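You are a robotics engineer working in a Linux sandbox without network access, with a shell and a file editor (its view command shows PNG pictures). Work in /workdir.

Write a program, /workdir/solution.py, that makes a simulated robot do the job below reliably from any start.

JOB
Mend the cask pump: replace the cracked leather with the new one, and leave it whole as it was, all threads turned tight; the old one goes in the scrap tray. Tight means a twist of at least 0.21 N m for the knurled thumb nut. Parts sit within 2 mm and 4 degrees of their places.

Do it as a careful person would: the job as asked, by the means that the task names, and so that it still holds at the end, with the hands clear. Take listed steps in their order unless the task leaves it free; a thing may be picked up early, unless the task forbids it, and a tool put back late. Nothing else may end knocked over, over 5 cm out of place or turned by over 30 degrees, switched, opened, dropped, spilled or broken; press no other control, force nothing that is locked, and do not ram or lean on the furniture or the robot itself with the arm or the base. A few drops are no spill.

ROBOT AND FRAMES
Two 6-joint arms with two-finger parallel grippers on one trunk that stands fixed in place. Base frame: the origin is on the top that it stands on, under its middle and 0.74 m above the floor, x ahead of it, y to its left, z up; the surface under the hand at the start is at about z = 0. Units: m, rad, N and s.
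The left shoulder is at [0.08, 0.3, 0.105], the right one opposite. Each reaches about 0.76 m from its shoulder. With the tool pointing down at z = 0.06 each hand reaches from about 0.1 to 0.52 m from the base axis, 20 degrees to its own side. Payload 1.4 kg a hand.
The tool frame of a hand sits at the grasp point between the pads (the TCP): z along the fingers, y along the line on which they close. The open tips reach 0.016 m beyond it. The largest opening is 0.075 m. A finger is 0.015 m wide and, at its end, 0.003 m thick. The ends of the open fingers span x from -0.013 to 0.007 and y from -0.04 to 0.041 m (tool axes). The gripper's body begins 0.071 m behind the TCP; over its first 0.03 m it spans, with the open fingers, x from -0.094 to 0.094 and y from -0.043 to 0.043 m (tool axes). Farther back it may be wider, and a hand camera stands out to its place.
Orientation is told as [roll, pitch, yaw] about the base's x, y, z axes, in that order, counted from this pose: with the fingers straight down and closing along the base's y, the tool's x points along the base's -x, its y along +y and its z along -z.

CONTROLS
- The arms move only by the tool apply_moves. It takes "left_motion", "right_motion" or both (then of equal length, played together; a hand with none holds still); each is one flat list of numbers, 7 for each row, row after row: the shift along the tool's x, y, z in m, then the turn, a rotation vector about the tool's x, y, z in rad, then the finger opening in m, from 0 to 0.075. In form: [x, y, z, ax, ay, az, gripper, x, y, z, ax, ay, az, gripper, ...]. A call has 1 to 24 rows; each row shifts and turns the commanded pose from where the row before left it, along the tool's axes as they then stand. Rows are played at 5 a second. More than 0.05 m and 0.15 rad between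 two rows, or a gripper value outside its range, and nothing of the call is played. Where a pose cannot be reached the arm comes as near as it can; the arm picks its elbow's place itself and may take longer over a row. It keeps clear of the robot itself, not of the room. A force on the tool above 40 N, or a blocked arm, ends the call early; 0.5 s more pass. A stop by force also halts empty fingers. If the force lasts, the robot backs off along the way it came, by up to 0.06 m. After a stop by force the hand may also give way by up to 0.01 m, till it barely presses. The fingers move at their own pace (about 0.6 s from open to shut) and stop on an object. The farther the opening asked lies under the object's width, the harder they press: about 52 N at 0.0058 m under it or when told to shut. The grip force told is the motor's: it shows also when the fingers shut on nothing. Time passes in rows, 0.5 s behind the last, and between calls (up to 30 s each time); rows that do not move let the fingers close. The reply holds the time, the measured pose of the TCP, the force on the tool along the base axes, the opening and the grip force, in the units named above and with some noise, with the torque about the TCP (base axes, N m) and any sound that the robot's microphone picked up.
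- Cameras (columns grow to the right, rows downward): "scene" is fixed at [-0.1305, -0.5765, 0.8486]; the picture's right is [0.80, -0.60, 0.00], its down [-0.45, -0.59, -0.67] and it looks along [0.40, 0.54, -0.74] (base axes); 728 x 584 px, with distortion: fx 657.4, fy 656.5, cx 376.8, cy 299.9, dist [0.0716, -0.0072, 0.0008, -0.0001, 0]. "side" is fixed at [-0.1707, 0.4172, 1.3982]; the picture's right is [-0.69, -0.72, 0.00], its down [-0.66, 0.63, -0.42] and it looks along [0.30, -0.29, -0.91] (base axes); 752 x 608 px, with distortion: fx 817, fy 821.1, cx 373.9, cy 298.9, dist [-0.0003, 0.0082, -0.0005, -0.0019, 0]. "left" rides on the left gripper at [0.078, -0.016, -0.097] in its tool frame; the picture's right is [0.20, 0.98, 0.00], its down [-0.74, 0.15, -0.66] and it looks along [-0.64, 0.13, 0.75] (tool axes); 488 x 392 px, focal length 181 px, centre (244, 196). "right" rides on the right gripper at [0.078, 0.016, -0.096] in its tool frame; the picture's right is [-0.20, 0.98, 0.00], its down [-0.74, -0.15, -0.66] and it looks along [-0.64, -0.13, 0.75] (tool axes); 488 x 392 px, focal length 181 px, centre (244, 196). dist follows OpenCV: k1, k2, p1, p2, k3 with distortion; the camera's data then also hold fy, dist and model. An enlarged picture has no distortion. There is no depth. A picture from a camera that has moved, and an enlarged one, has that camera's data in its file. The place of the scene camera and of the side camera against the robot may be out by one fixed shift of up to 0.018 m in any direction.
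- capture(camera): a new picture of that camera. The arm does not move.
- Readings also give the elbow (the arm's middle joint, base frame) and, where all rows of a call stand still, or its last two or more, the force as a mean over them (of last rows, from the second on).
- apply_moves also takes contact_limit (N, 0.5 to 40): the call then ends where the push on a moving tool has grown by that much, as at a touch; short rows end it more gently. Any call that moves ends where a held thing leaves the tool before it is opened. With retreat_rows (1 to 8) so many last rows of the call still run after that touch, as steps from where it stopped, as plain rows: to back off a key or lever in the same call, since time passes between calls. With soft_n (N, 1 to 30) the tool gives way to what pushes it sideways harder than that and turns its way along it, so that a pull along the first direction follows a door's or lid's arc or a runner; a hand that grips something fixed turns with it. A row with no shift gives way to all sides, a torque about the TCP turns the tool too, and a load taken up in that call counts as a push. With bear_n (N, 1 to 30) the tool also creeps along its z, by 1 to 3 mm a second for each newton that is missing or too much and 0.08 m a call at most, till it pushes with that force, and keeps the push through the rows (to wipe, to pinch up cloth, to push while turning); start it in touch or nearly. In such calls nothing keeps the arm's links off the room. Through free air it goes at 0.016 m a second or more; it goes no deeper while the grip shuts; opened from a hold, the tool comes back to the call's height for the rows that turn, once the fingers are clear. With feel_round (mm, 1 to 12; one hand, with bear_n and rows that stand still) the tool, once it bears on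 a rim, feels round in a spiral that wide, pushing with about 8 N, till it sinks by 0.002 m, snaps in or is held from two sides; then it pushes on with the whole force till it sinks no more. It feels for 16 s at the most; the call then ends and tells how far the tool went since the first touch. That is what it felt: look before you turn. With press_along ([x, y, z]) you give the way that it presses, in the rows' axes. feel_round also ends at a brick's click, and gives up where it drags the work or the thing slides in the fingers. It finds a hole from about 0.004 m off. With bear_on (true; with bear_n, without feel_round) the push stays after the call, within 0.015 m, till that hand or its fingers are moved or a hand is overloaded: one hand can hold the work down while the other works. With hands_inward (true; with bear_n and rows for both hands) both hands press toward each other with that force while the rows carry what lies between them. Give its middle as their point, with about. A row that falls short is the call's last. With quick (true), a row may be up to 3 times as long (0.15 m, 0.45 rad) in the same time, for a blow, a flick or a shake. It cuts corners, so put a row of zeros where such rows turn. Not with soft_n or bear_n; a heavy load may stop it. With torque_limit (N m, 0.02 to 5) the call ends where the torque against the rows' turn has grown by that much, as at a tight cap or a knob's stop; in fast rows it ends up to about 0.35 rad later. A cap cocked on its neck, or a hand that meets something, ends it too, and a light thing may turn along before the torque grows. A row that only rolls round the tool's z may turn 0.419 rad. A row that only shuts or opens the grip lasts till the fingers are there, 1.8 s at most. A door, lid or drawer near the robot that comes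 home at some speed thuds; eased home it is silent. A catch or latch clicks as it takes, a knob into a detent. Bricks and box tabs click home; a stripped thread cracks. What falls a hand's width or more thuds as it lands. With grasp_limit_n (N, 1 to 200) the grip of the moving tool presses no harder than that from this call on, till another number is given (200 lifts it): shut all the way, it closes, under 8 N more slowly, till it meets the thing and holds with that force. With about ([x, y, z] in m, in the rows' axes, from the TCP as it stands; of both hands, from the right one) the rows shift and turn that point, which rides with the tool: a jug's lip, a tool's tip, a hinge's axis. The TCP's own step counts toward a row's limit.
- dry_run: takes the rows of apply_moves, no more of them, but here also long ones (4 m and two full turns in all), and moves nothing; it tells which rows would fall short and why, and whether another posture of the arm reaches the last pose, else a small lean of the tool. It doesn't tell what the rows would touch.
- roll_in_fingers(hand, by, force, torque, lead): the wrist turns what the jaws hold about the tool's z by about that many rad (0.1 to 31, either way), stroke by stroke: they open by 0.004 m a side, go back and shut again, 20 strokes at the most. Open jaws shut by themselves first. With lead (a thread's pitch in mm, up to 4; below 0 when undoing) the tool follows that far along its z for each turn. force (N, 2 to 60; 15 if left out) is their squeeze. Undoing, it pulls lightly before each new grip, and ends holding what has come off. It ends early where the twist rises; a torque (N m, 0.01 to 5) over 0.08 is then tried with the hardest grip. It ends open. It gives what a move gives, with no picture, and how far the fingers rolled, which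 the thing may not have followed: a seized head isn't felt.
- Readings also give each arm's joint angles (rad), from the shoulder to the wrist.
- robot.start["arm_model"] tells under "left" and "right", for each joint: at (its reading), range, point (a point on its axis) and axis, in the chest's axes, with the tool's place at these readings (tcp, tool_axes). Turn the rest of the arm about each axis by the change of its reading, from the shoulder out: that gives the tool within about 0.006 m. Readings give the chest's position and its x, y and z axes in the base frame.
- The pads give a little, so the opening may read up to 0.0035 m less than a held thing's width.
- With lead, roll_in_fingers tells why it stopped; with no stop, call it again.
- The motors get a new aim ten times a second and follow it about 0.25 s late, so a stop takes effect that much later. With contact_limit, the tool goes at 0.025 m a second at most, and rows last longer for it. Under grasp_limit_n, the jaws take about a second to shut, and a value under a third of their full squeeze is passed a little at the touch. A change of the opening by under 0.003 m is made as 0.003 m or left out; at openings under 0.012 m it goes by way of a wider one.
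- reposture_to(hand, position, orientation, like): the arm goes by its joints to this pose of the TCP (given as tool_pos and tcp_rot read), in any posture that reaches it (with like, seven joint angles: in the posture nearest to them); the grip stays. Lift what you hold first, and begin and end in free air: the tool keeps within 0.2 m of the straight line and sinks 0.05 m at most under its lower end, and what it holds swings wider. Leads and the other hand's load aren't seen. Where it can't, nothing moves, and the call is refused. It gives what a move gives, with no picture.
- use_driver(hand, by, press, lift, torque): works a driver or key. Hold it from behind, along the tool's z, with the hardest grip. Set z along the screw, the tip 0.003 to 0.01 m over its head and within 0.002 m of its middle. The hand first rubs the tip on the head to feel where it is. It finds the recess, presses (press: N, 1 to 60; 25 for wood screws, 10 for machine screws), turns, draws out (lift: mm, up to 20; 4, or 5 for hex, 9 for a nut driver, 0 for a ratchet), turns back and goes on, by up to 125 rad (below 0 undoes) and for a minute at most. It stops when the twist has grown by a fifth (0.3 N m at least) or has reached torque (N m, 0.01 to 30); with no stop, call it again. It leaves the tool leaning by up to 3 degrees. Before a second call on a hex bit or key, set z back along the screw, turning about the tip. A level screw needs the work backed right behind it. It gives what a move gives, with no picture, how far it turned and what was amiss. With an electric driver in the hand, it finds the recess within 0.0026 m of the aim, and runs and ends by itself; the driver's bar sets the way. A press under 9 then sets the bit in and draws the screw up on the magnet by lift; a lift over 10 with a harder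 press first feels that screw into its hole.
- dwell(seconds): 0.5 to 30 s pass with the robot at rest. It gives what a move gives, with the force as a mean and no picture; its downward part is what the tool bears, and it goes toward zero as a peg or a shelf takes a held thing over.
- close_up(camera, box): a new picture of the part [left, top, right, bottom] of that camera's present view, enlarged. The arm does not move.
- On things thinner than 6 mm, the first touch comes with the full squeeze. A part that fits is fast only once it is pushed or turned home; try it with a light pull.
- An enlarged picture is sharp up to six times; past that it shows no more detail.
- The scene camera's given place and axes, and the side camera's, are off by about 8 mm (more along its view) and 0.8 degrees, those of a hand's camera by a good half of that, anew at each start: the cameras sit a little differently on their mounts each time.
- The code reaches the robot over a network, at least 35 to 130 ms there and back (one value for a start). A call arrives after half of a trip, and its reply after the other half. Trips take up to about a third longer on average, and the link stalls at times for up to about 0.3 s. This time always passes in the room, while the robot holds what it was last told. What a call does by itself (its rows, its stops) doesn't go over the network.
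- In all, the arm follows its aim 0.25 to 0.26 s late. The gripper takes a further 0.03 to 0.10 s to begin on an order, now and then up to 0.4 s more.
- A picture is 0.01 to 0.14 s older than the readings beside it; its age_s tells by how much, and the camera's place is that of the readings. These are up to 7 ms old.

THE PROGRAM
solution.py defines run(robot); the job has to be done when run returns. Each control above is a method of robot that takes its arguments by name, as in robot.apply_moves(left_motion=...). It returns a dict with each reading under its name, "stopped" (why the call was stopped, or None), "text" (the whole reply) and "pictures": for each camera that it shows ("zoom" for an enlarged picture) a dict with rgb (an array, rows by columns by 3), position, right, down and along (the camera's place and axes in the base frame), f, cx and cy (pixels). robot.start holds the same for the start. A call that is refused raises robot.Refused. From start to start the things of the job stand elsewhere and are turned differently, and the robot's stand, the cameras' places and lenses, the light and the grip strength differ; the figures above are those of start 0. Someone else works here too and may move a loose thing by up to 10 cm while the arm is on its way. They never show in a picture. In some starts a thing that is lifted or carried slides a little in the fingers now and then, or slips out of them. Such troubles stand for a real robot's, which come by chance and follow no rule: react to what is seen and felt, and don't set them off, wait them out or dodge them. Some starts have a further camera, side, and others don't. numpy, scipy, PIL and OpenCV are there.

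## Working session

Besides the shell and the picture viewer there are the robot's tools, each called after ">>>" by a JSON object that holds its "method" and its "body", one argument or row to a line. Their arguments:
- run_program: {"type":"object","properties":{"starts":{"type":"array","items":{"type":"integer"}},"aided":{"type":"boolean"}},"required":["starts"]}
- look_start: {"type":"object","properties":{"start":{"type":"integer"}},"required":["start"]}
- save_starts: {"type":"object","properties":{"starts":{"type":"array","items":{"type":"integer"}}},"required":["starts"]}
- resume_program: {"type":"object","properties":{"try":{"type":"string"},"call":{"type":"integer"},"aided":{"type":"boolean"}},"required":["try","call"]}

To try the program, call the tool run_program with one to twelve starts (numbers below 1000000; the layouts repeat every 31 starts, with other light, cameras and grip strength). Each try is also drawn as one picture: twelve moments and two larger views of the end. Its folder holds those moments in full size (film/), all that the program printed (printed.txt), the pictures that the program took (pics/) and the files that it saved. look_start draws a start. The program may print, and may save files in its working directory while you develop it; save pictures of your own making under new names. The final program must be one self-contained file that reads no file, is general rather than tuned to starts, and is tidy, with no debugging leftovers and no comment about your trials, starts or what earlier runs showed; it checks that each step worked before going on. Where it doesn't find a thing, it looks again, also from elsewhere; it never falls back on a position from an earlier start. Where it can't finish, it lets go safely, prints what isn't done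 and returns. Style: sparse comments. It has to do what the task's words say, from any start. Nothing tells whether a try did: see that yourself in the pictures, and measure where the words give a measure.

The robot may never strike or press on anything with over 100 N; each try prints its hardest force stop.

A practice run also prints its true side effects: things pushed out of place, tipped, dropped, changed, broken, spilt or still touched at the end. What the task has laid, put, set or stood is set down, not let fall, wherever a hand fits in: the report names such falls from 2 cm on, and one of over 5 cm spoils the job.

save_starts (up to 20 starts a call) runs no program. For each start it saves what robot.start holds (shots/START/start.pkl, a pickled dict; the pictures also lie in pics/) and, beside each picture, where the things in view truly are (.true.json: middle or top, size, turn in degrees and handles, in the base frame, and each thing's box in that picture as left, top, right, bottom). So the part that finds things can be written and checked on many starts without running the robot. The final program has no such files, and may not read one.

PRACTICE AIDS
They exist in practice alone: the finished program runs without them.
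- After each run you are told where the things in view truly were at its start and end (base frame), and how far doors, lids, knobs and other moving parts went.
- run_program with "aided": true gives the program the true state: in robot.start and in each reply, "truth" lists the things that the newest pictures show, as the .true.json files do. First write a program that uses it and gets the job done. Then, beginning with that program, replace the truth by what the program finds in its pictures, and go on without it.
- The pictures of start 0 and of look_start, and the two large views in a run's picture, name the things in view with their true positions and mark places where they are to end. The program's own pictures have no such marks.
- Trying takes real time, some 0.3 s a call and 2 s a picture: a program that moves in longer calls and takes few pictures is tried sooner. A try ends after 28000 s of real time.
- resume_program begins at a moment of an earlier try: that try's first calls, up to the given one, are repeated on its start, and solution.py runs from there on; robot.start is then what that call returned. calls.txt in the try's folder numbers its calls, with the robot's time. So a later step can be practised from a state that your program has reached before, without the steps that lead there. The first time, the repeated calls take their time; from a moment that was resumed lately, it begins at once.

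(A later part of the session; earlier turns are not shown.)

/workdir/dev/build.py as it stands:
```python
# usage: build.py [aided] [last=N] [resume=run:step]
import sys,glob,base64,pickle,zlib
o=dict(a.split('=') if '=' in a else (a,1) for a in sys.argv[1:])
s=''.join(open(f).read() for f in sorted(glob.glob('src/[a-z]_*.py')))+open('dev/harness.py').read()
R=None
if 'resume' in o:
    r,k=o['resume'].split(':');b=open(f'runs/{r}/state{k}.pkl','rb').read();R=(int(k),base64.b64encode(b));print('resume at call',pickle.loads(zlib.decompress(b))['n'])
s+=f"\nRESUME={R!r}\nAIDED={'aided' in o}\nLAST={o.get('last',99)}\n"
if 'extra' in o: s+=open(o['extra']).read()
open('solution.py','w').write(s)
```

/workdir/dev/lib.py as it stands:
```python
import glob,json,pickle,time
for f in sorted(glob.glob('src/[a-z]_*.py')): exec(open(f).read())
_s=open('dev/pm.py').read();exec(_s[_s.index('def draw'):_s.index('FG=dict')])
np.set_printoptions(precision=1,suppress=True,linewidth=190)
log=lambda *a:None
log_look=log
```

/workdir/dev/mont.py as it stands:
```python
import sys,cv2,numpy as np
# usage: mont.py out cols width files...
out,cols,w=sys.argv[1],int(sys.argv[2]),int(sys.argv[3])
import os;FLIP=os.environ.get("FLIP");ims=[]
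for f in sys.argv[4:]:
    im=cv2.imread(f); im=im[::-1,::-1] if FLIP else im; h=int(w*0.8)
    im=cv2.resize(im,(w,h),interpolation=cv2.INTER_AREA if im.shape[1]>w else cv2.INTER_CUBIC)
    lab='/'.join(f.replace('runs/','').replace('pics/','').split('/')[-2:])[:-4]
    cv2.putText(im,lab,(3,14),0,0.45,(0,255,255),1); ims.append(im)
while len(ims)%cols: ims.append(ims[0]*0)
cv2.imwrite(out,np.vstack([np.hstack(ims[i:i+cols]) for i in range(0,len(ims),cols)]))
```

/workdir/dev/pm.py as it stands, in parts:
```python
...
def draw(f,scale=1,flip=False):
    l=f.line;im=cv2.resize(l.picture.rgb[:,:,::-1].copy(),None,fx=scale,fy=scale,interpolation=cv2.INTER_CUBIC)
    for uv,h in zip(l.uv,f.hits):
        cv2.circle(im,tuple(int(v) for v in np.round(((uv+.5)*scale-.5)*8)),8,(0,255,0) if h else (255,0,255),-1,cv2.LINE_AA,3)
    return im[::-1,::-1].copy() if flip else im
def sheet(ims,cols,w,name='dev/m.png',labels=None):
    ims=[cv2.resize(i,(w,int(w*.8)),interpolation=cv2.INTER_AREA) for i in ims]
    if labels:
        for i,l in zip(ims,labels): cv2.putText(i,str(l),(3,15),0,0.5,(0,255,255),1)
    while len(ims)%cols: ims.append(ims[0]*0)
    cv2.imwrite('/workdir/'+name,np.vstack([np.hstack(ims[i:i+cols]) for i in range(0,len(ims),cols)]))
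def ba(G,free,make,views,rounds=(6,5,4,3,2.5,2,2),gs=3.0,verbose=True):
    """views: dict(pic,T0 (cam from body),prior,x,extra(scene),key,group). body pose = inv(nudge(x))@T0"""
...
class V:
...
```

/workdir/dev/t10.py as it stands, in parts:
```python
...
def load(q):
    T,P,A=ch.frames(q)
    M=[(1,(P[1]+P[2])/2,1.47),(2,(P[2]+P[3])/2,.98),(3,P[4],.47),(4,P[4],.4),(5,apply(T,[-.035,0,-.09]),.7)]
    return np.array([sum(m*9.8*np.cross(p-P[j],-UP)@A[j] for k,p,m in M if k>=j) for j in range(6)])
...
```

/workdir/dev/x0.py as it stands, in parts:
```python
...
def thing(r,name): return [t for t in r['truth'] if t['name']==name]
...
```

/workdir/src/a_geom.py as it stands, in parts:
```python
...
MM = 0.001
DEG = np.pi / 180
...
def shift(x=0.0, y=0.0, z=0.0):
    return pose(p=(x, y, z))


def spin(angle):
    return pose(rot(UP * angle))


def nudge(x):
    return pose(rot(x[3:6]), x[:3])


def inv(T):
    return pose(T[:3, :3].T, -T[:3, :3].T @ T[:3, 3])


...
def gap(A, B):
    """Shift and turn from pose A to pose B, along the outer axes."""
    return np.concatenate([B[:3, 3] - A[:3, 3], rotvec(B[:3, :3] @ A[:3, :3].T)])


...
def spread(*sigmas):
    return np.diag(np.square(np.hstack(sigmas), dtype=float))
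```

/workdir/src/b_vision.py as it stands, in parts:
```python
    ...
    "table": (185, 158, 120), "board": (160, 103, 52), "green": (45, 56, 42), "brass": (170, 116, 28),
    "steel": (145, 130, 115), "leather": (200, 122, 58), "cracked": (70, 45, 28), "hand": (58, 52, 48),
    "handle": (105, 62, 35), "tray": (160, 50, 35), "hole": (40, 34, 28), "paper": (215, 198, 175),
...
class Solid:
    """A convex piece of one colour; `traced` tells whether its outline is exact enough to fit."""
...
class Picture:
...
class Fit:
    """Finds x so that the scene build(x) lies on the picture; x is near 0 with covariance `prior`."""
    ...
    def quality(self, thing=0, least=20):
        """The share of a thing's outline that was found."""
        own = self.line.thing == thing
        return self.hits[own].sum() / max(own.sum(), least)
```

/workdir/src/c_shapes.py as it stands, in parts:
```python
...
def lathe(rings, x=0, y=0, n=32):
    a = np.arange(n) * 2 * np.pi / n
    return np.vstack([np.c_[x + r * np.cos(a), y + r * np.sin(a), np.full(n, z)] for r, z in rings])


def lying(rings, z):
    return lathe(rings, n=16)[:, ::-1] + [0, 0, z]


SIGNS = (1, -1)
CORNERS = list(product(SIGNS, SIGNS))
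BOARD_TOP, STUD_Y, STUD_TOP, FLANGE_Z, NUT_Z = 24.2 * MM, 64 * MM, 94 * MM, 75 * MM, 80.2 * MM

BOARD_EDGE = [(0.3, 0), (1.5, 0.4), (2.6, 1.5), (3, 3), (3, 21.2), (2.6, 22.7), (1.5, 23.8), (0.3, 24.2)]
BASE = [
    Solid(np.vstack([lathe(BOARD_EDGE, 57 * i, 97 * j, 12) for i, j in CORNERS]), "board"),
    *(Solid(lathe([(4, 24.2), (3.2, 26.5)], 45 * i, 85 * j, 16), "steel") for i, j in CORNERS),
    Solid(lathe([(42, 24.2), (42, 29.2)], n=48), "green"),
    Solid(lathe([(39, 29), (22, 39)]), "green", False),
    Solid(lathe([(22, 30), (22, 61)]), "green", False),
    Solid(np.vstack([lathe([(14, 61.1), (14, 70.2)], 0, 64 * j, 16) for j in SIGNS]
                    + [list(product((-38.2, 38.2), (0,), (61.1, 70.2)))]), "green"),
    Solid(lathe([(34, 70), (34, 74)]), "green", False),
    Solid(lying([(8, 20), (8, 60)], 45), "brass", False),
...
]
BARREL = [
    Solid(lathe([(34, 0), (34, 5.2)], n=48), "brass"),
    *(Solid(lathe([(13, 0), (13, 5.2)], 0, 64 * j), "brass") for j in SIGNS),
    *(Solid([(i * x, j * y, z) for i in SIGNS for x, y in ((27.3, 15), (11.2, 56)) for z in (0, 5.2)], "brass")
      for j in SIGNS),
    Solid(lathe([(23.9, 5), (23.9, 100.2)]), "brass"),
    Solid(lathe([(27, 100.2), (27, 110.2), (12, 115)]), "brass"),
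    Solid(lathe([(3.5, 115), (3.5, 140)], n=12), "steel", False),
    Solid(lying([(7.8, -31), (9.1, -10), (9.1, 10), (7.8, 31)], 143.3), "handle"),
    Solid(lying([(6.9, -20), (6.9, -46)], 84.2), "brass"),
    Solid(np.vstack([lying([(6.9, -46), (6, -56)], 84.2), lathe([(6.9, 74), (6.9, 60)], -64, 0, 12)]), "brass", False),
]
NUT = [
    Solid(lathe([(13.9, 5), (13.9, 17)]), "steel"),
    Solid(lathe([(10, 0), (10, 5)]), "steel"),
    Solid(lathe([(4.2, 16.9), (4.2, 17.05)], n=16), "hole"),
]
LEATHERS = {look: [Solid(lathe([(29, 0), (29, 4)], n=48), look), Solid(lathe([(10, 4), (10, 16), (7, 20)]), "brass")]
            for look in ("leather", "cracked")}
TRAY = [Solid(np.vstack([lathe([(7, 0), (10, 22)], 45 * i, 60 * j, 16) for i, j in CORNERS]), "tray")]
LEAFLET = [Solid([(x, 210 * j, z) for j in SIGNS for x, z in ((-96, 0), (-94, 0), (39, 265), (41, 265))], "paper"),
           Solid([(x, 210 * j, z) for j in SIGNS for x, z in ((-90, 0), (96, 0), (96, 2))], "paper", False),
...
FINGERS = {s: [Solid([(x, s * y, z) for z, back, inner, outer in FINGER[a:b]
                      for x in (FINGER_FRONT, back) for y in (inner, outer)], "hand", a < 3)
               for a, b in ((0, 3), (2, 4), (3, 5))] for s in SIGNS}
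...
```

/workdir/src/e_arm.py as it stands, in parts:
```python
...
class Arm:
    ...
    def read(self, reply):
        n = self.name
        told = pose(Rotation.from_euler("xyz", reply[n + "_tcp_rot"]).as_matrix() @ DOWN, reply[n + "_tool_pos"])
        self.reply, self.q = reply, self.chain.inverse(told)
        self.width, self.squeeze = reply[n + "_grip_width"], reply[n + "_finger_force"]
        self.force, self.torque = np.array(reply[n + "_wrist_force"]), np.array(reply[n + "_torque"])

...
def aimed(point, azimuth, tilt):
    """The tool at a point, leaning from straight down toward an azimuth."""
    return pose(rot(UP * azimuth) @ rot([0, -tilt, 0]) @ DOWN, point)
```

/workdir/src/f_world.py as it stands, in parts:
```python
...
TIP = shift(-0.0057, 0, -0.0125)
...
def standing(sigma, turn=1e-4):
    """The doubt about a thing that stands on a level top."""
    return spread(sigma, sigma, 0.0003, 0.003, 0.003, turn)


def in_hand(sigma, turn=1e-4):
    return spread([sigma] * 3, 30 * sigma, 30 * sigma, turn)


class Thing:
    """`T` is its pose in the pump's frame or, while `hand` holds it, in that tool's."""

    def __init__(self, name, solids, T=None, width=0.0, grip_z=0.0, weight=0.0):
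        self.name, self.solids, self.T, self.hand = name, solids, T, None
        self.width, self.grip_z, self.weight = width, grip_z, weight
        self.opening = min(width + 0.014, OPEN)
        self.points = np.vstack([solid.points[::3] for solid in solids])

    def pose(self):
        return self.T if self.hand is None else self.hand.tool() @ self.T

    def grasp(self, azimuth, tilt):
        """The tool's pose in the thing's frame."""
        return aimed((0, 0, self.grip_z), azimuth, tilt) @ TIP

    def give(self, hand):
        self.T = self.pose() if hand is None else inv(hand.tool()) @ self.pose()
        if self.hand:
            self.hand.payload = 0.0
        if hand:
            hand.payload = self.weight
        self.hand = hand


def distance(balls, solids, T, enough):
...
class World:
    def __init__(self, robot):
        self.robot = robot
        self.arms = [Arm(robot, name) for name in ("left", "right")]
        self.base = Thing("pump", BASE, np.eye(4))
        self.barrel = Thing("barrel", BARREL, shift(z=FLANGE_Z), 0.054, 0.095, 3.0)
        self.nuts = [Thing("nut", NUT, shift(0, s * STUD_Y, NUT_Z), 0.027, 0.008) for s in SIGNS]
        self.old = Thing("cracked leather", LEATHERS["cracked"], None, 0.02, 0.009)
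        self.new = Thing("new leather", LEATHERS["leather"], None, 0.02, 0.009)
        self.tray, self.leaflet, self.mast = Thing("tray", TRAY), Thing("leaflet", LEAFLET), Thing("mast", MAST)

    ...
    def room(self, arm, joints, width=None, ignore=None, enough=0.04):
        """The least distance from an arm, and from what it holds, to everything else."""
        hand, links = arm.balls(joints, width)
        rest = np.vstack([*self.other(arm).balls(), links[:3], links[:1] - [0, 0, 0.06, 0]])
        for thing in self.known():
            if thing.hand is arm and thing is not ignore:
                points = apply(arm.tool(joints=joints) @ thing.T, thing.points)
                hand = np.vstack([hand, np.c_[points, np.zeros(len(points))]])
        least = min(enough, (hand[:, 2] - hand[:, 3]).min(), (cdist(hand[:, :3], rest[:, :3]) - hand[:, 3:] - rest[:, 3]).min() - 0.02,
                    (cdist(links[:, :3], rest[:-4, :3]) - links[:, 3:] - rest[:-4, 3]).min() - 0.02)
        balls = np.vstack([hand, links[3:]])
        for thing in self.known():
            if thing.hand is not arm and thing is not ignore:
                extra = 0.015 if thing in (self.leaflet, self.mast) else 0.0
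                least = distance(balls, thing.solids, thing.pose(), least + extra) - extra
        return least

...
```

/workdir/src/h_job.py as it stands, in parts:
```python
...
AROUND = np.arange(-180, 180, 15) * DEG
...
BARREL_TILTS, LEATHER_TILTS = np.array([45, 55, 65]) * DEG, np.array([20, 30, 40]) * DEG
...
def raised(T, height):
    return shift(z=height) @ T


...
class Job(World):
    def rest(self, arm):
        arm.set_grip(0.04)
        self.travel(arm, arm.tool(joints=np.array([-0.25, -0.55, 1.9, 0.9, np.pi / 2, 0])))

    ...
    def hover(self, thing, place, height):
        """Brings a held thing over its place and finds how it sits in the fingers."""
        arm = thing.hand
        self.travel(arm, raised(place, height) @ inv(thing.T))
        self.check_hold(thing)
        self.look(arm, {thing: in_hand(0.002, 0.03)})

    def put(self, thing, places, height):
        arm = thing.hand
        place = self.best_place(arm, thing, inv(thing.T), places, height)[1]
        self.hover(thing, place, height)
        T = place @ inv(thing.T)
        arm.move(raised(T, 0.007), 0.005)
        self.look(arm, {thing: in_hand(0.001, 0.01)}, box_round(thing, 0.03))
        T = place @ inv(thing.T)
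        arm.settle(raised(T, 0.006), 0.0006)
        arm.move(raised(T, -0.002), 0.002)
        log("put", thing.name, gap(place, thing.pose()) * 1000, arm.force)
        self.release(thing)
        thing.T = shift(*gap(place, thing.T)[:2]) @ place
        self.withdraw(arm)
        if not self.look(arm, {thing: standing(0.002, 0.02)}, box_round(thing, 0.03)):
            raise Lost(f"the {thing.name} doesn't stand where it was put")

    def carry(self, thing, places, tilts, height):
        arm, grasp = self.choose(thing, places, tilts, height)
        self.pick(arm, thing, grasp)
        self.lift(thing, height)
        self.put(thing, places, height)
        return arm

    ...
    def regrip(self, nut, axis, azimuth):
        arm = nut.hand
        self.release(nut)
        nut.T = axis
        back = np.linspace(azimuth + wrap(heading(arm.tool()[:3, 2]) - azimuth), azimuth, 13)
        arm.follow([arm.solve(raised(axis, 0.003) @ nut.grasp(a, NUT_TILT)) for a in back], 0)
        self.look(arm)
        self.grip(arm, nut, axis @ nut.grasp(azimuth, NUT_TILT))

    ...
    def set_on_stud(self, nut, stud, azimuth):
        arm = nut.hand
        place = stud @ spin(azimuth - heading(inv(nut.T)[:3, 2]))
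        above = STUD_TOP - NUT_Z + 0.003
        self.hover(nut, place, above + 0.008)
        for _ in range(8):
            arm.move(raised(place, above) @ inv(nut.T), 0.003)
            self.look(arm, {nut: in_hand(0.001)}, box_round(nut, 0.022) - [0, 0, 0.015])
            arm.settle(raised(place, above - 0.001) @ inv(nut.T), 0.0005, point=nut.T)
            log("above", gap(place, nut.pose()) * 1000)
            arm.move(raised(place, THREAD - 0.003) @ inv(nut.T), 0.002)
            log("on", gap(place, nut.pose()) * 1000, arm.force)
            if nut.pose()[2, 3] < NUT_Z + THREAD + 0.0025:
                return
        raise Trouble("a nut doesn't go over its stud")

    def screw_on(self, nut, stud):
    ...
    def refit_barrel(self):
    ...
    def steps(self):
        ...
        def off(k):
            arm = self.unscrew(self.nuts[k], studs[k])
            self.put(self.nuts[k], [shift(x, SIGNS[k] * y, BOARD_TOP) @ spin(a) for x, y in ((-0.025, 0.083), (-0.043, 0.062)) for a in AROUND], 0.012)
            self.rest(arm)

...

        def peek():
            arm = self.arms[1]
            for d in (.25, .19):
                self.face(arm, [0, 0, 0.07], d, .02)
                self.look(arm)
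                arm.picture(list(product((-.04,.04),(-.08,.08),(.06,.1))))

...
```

View /workdir/dev/m.png

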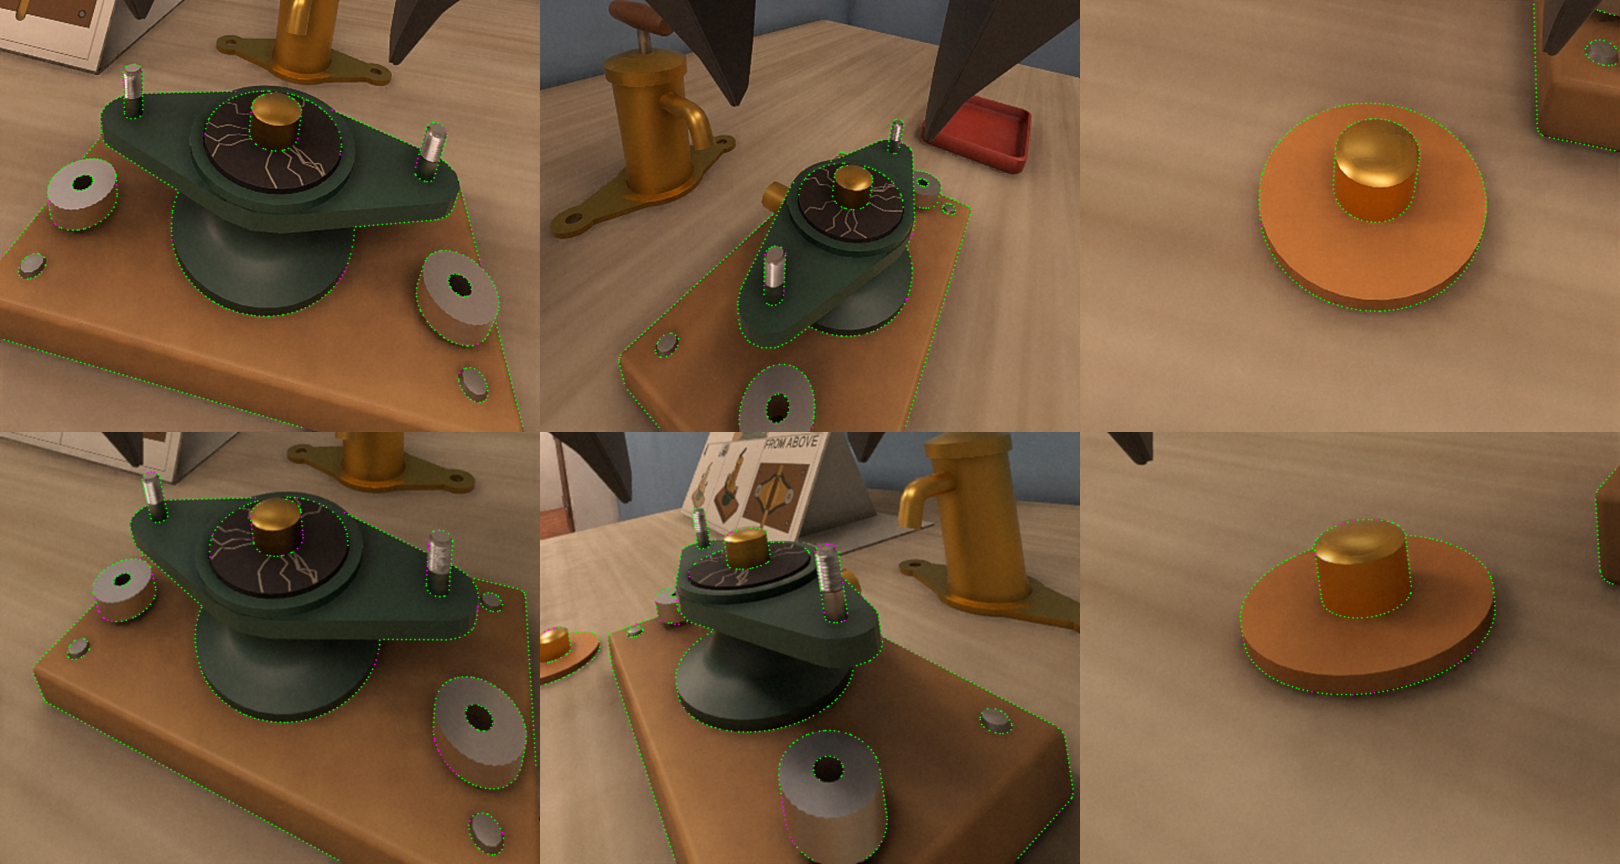

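```bash
cd /workdir && python - <<'E'
s=open('src/c_shapes.py').read()
s=s.replace("24.2 * MM, 64 * MM, 94 * MM, 75 * MM, 80.2 * MM","24 * MM, 64 * MM, 94 * MM, 70 * MM, 75 * MM, 80 * MM").replace("STUD_TOP, FLANGE_Z","STUD_TOP, SEAT_Z, FLANGE_Z")
s=s.replace("(3, 21.2), (2.6, 22.7), (1.5, 23.8), (0.3, 24.2)","(3, 21), (2.6, 22.5), (1.5, 23.6), (0.3, 24)")
s=s.replace("[(4, 24.2), (3.2, 26.5)]","[(4.9, 24), (3.9, 26.3)]").replace("[(42, 24.2), (42, 29.2)]","[(41.9, 24), (41.9, 29)]")
s=s.replace("[(14, 61.1), (14, 70.2)]","[(14, 61), (14, 70)]").replace("product((-38.2, 38.2), (0,), (61.1, 70.2))","product((-35.6, 35.6), (-7.5, 7.5), (61, 70))")
s=s.replace("[(34, 70), (34, 74)]","[(34, 70), (34, 73.5)]")
s=s.replace('''lathe([(29, 0), (29, 4)], n=48), look), Solid(lathe([(10, 4), (10, 16), (7, 20)]), "brass")]''','''lathe([(29, 0), (29, 5)], n=48), look),
                   Solid(lathe([(10.5, 5), (10.5, 17.8), (7.3, 18.9), (2.6, 19.5)]), "brass")]''')
open('src/c_shapes.py','w').write(s)
s=open('src/b_vision.py').read()
s=s.replace('"cracked": (70, 45, 28)','"cracked": (62, 44, 40)')
open('src/b_vision.py','w').write(s)
E
cat > dev/t12.py <<'E'
exec(open('dev/lib.py').read())
W,Ts=pickle.load(open('runs/018_start15/views.pkl','rb'))
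G=dict(dr=34,ft=5.1,er=13,wx=27.3,wx2=11.2,br=23.9,cr=27,c0=100.2,c1=110.2,c2=115,hz=143.3,hl=31,hr=9.1,hr2=7.8,sz=84.2,sr=6.9,hole=4.8,tx=64,t0=60,t1=72,fil=27)
def make(g,key):
    g=type('G',(),g)
    return [(lathe([(g.dr,0),(g.dr,g.ft)],n=48),'brass'),*((lathe([(g.er,0),(g.er,g.ft)],0,64*j),'brass') for j in SIGNS),
    *(([(i*x,j*y,z) for i in SIGNS for x,y in((g.wx,15),(g.wx2,56)) for z in(0,g.ft)],'brass') for j in SIGNS),
    (lathe([(g.br,5),(g.br,g.c0)]),'brass'),(lathe([(g.cr,g.c0),(g.cr,g.c1),(12,g.c2)]),'brass'),(lathe([(3.5,115),(3.5,140)],n=12),'steel',False),
    (lying([(g.hr2,-g.hl),(g.hr,-10),(g.hr,10),(g.hr2,g.hl)],g.hz),'handle'),(lying([(g.sr,-20),(g.sr,-46)],g.sz),'brass'),
    (np.vstack([lying([(6.9,-46),(6,-56)],84.2),lathe([(6.9,74)],-64,0,12)]),'brass',False),(lathe([(g.sr,g.t0),(g.sr,72)],-g.tx,0,16),'brass'),
    *((lathe([(g.hole,g.ft-.1),(g.hole,g.ft+.05)],0,64*j,16),'hole') for j in SIGNS)]
ex=lambda M,w:[(FINGERS[s],inv(M)@shift(0,s*w/2)) for s in SIGNS]
views=[]
for d,C,M,w,tag in W:
    if tag=='barrel':
        p=Picture(d);f=Fit(p,lambda x:[(BARREL,C@Ts[4]@nudge(x)),(BASE,C)]+ex(M,w),spread([.003]*3,[.01]*3));print(f.quality(),f.x*1000)
        views.append(dict(pic=p,T0=f.scene[0][1],prior=spread([.002]*3,[.01]*3),x=np.zeros(6),extra=f.scene[1:]))
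G=ba(G,[k for k in G if k not in('t1','fil')],make,views,rounds=(7,5,4,3,2,2),verbose=False)
ims=[draw(V(views[i]),2,True) for i in(0,2,4)]
G=dict(r0=7,r1=10,r2=10,z1=17,x=45,y=60)
def make(g,key):
    g=type('G',(),g);return [(np.vstack([lathe([(g.r0,0),(g.r1,3),(g.r2,22)],g.x*i,g.y*j,16) for i,j in CORNERS]),'tray')]
views=[]
for d,C,M,w,tag in W:
    if tag=='tray':
        p=Picture(d);f=Fit(p,lambda x:[(TRAY,C@Ts[3]@nudge(x))]+ex(M,w),standing(.003,.01));print(f.quality(),f.x*1000)
        views.append(dict(pic=p,T0=f.scene[0][1],prior=spread([.001]*3,[.003]*3),x=np.zeros(6),extra=f.scene[1:]))
G=ba(G,['r0','r1','r2','x','y'],make,views,rounds=(7,5,4,3,2,2),verbose=False)
ims+=[draw(V(views[i]),2,True) for i in(1,4)]
p=Picture({**json.load(open('runs/014_start15/pics/272_zoom.json')),'rgb':cv2.imread('runs/014_start15/pics/272_zoom.png')[...,::-1]})
M=W[-1][2];H=inv(aimed((0,0,.008),0,52*DEG)@TIP)
f=Fit(p,lambda x:[(NUT[:1]+[Solid(lathe([(9,0),(9,5)]),'steel',False)],inv(M)@H@nudge(x))]+ex(M,.0268),in_hand(.001));print(f.quality(),f.x*1000)
views=[dict(pic=p,T0=f.scene[0][1],prior=spread([.0001]*3,[.0003]*3),x=np.zeros(6),extra=f.scene[1:])]
ba(dict(r=9.5,z=0),['r','z'],lambda g,k:[(lathe([(13.9,5),(13.9,17)]),'steel'),(lathe([(g['r'],g['z']),(g['r'],5)]),'steel')],views,rounds=(9,6,4,3,2),verbose=False)
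ims+=[draw(V(views[0]),2,True)]
sheet(ims,3,540)
E
python dev/t12.py
```

```text
0.9644970414201184 [-0.4 -0.8 -0.9  2.7 -1.5 -6.1]
0.9882352941176471 [-0.8  0.2  0.4  3.8  0.4 -5.3]
0.9322033898305084 [-0.7  1.1 -0.7  2.7  1.1 -5. ]
0.9823529411764705 [-1.2  0.7  0.8  2.8 -0.6 -4.3]
0.9548022598870056 [-1.5  0.6 -0.3  2.  -0.3 -5.7]
{'dr': 34.31, 'ft': 3.78, 'er': 13.29, 'wx': 27.69, 'wx2': 11.54, 'br': 23.85, 'cr': 26.92, 'c0': 99.87, 'c1': 109.84, 'c2': 115.5, 'hz': 143.05, 'hl': 30.45, 'hr': 8.96, 'hr2': 7.46, 'sz': 83.79, 'sr': 6.97, 'hole': 3.06, 'tx': 62.36, 't0': 61.98}
0.7086956521739131 [ 1.8 -0.4  0.  -1.6  0.5  7.1]
0.8974358974358975 [-0.6 -1.7 -0.3  0.4 -0.2  0.6]
0.8440366972477065 [-1.6 -1.  -0.2 -0.3  0.6  0.5]
0.8275862068965517 [-1.8 -3.  -0.2  0.6  0.3 -0.5]
0.7657657657657657 [-2.4 -3.3  0.  -1.2  0.9  3.1]
{'r0': 7.0, 'r1': 10.85, 'r2': 11.58, 'x': 43.06, 'y': 58.16}
0.18421052631578946 [-0.   1.4 -0.1 -8.8 -0.3  0. ]
{'r': 9.26, 'z': 0.07}
```

View /workdir/dev/m.png

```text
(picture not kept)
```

```bash
cd /workdir && python - <<'E'
s=open('src/c_shapes.py').read()
a=s.index("BARREL = [");b=s.index("NUT = [")
s=s[:a]+'''BARREL = [
    Solid(lathe([(34, 0), (34, 5)], n=48), "brass"),
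    *(Solid(lathe([(13, 0), (13, 5)], 0, 64 * j), "brass") for j in SIGNS),
    *(Solid([(i * x, j * y, z) for i in SIGNS for x, y in ((27.4, 15), (11.3, 56)) for z in (0, 5)], "brass")
      for j in SIGNS),
    Solid(lathe([(23.9, 5), (23.9, 100)]), "brass"),
    Solid(lathe([(27, 100), (27, 110), (12, 115)]), "brass"),
    Solid(lathe([(3.5, 115), (3.5, 140)], n=12), "steel", False),
    Solid(lying([(7.6, -30.6), (9, -10), (9, 10), (7.6, 30.6)], 143.1), "handle"),
    Solid(lying([(6.9, -20), (6.9, -46)], 84), "brass"),
    Solid(np.vstack([lying([(6.9, -46), (6, -56)], 84), lathe([(6.9, 72)], -62.5, 0, 12)]), "brass", False),
    Solid(lathe([(6.9, 62), (6.9, 72)], -62.5, 0, 16), "brass"),
]
'''+s[b:]
s=s.replace("[(10, 0), (10, 5)]","[(9.4, 0), (9.4, 5)]")
s=s.replace("lathe([(7, 0), (10, 22)], 45 * i, 60 * j, 16)","lathe([(8, 0), (11, 3), (11.7, 22)], 43 * i, 58 * j, 16)")
open('src/c_shapes.py','w').write(s)

s=open('src/f_world.py').read()
a=s.index("def in_hand");b=s.index("class Thing")
s=s[:a]+s[b:]
s=s.replace('''    def give(self, hand):''','''    def play(self, sigma):
        """The doubt about a held thing: it slides along the pads and swings between them."""
        grip = inv(self.T) @ inv(TIP)
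        J = np.array([gap(np.eye(4), grip @ nudge(x) @ inv(grip)) for x in np.eye(6) * 1e-6]).T / 1e-6
        return J @ spread(sigma, 0.0005, sigma, 0.006 + 4 * sigma, 25 * sigma, 0.006 + 4 * sigma) @ J.T

    def give(self, hand):''')
open('src/f_world.py','w').write(s)

s=open('src/h_job.py').read()
s=s.replace("in_hand(0.002, 0.03)","thing.play(0.002)").replace("in_hand(0.001, 0.01)","thing.play(0.001)").replace("in_hand(0.001)","nut.play(0.001)")
s=s.replace("for a in back], 0)","for a in back])")
a=s.index("        def peek():")
s=s[:a]+'''        def scrap():
            self.old.T = shift(z=SEAT_Z)
            self.rest(self.carry(self.old, [raised(self.tray.T, TRAY_FLOOR) @ spin(a) for a in AROUND], LEATHER_TILTS, 0.032))

        def renew():
            self.rest(self.carry(self.new, [shift(z=SEAT_Z) @ spin(a) for a in AROUND], LEATHER_TILTS, 0.032))

        def barrel_on():
            self.refit_barrel()
            for arm in self.arms:
                self.rest(arm)

        def on(k):
            self.rest(self.screw_on(self.nuts[k], studs[k]))

        return [greet, lambda: off(0), lambda: off(1), barrel_off, scrap, renew, barrel_on, lambda: on(0), lambda: on(1)]
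'''
open('src/h_job.py','w').write(s)

s=open('src/c_shapes.py').read()
s=s.replace('''LEAFLET = [''','''TRAY_FLOOR = 4 * MM
TRAY_WALLS = [Solid(list(product(x, y, (0, 22))), "tray") for s in SIGNS
              for x, y in (((50 * s, 55 * s), (-70, 70)), ((-55, 55), (65 * s, 70 * s)))]
LEAFLET = [''')
open('src/c_shapes.py','w').write(s)
s=open('src/f_world.py').read()
s=s.replace("least = distance(balls, thing.solids, thing.pose()","least = distance(balls, TRAY_WALLS if thing is self.tray else thing.solids, thing.pose()")
s=s.replace('None, 0.02, 0.009)','None, 0.021, 0.01)')
open('src/f_world.py','w').write(s)
E
python dev/build.py aided resume=017_start15:4
```

```text
resume at call 616
```

>>> {"method": "resume_program", "body": {
  "try": "017_start15",
  "call": 616,
  "aided": true
}}

```text
start 15: the program ran to its end; ended at 915 s after 25 calls; force stops 0; side effects: none; picture: runs/019_start15/film.png
truly, at the start (base frame, m): new leather middle [0.215, 0.193, 0.01], turned -82.0 degrees; pump barrel middle [0.289, 0.05, 0.151], turned -90.0 degrees; knurled thumb nut middle [0.307, 0.114, 0.089], turned -90.0 degrees; knurled thumb nut middle [0.307, -0.014, 0.089], turned -90.0 degrees; scrap top [0.267, -0.22, 0.004], turned -90.0 degrees; leaflet middle [0.522, 0.403, 0.133], turned -94.0 degrees; scrap tray middle [0.267, -0.22, 0.011], turned -90.0 degrees
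truly, at the end (base frame, m): new leather middle [0.215, 0.193, 0.01], turned -82.0 degrees; pump barrel middle [0.468, 0.054, 0.076], turned -92.0 degrees; knurled thumb nut middle [0.29, 0.13, 0.033], turned -136.0 degrees; knurled thumb nut middle [0.285, -0.031, 0.033], turned -180.0 degrees; cracked leather middle [0.264, -0.219, 0.014], turned 180.0 degrees; scrap top [0.267, -0.22, 0.004], turned -90.0 degrees; scrap tray middle [0.267, -0.22, 0.011], turned -90.0 degrees; leaflet middle [0.522, 0.403, 0.133], turned -94.0 degrees
[616 0s] STEP 4 cpu 0
[616 0s] choose cracked leather right 1.0 60 40
[619 886s] look r OK q0.94/217 [ 0.8 -0.5 -0.3]  | cracked leather q1.00/31 [0.3 0.3 0.  0.  0.  0.1] err[ 0.3  0.3 -0.2] tilt 0.0/0
[622 889s] look r OK q0.94/313 [ 0.4 -0.1 -0.7]  | cracked leather q0.82/49 [ 0.1  0.2  0.   0.  -0.  -0. ] err[ 0.3  0.5 -0.2] tilt 0.0/0
[630 903s] look r OK q0.00/0 [-0.  0.  0.]  | cracked leather q0.56/54 [  0.2   0.4   0.8 -16.2  10.3   0. ] err[-0.4 -2.6 -1.1] tilt 1.5/1
[632 905s] look r FAIL q0.00/0 [-0.  0. -0.]  | cracked leather q0.15/8 [ 0.   0.   0.2  0.6 -0.3  0. ] err[-1.5 -0.9 -0.4] tilt 0.5/1
[637 911s] put cracked leather [ -3.9  -2.   -0.4 -12.1  13.5   0.5] [-1.5  1.   5.5]
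[641 915s] look r FAIL q0.00/0 [-0.4  0.1 -0.4]  | cracked leather q0.15/11 [ 0.1  0.8  0.1  0.  -0.  -0. ] err[-0.  -3.2 -0.2] tilt 0.0/0
[641 915s] TROUBLE the cracked leather doesn't stand where it was put ['run:1176', 'scrap:1103', 'carry:944', 'put:938']
```

```bash
cd /workdir && r=runs/019_start15; python dev/mont.py dev/m.png 3 500 $r/fit*.jpg
```

```text
(no output)
```

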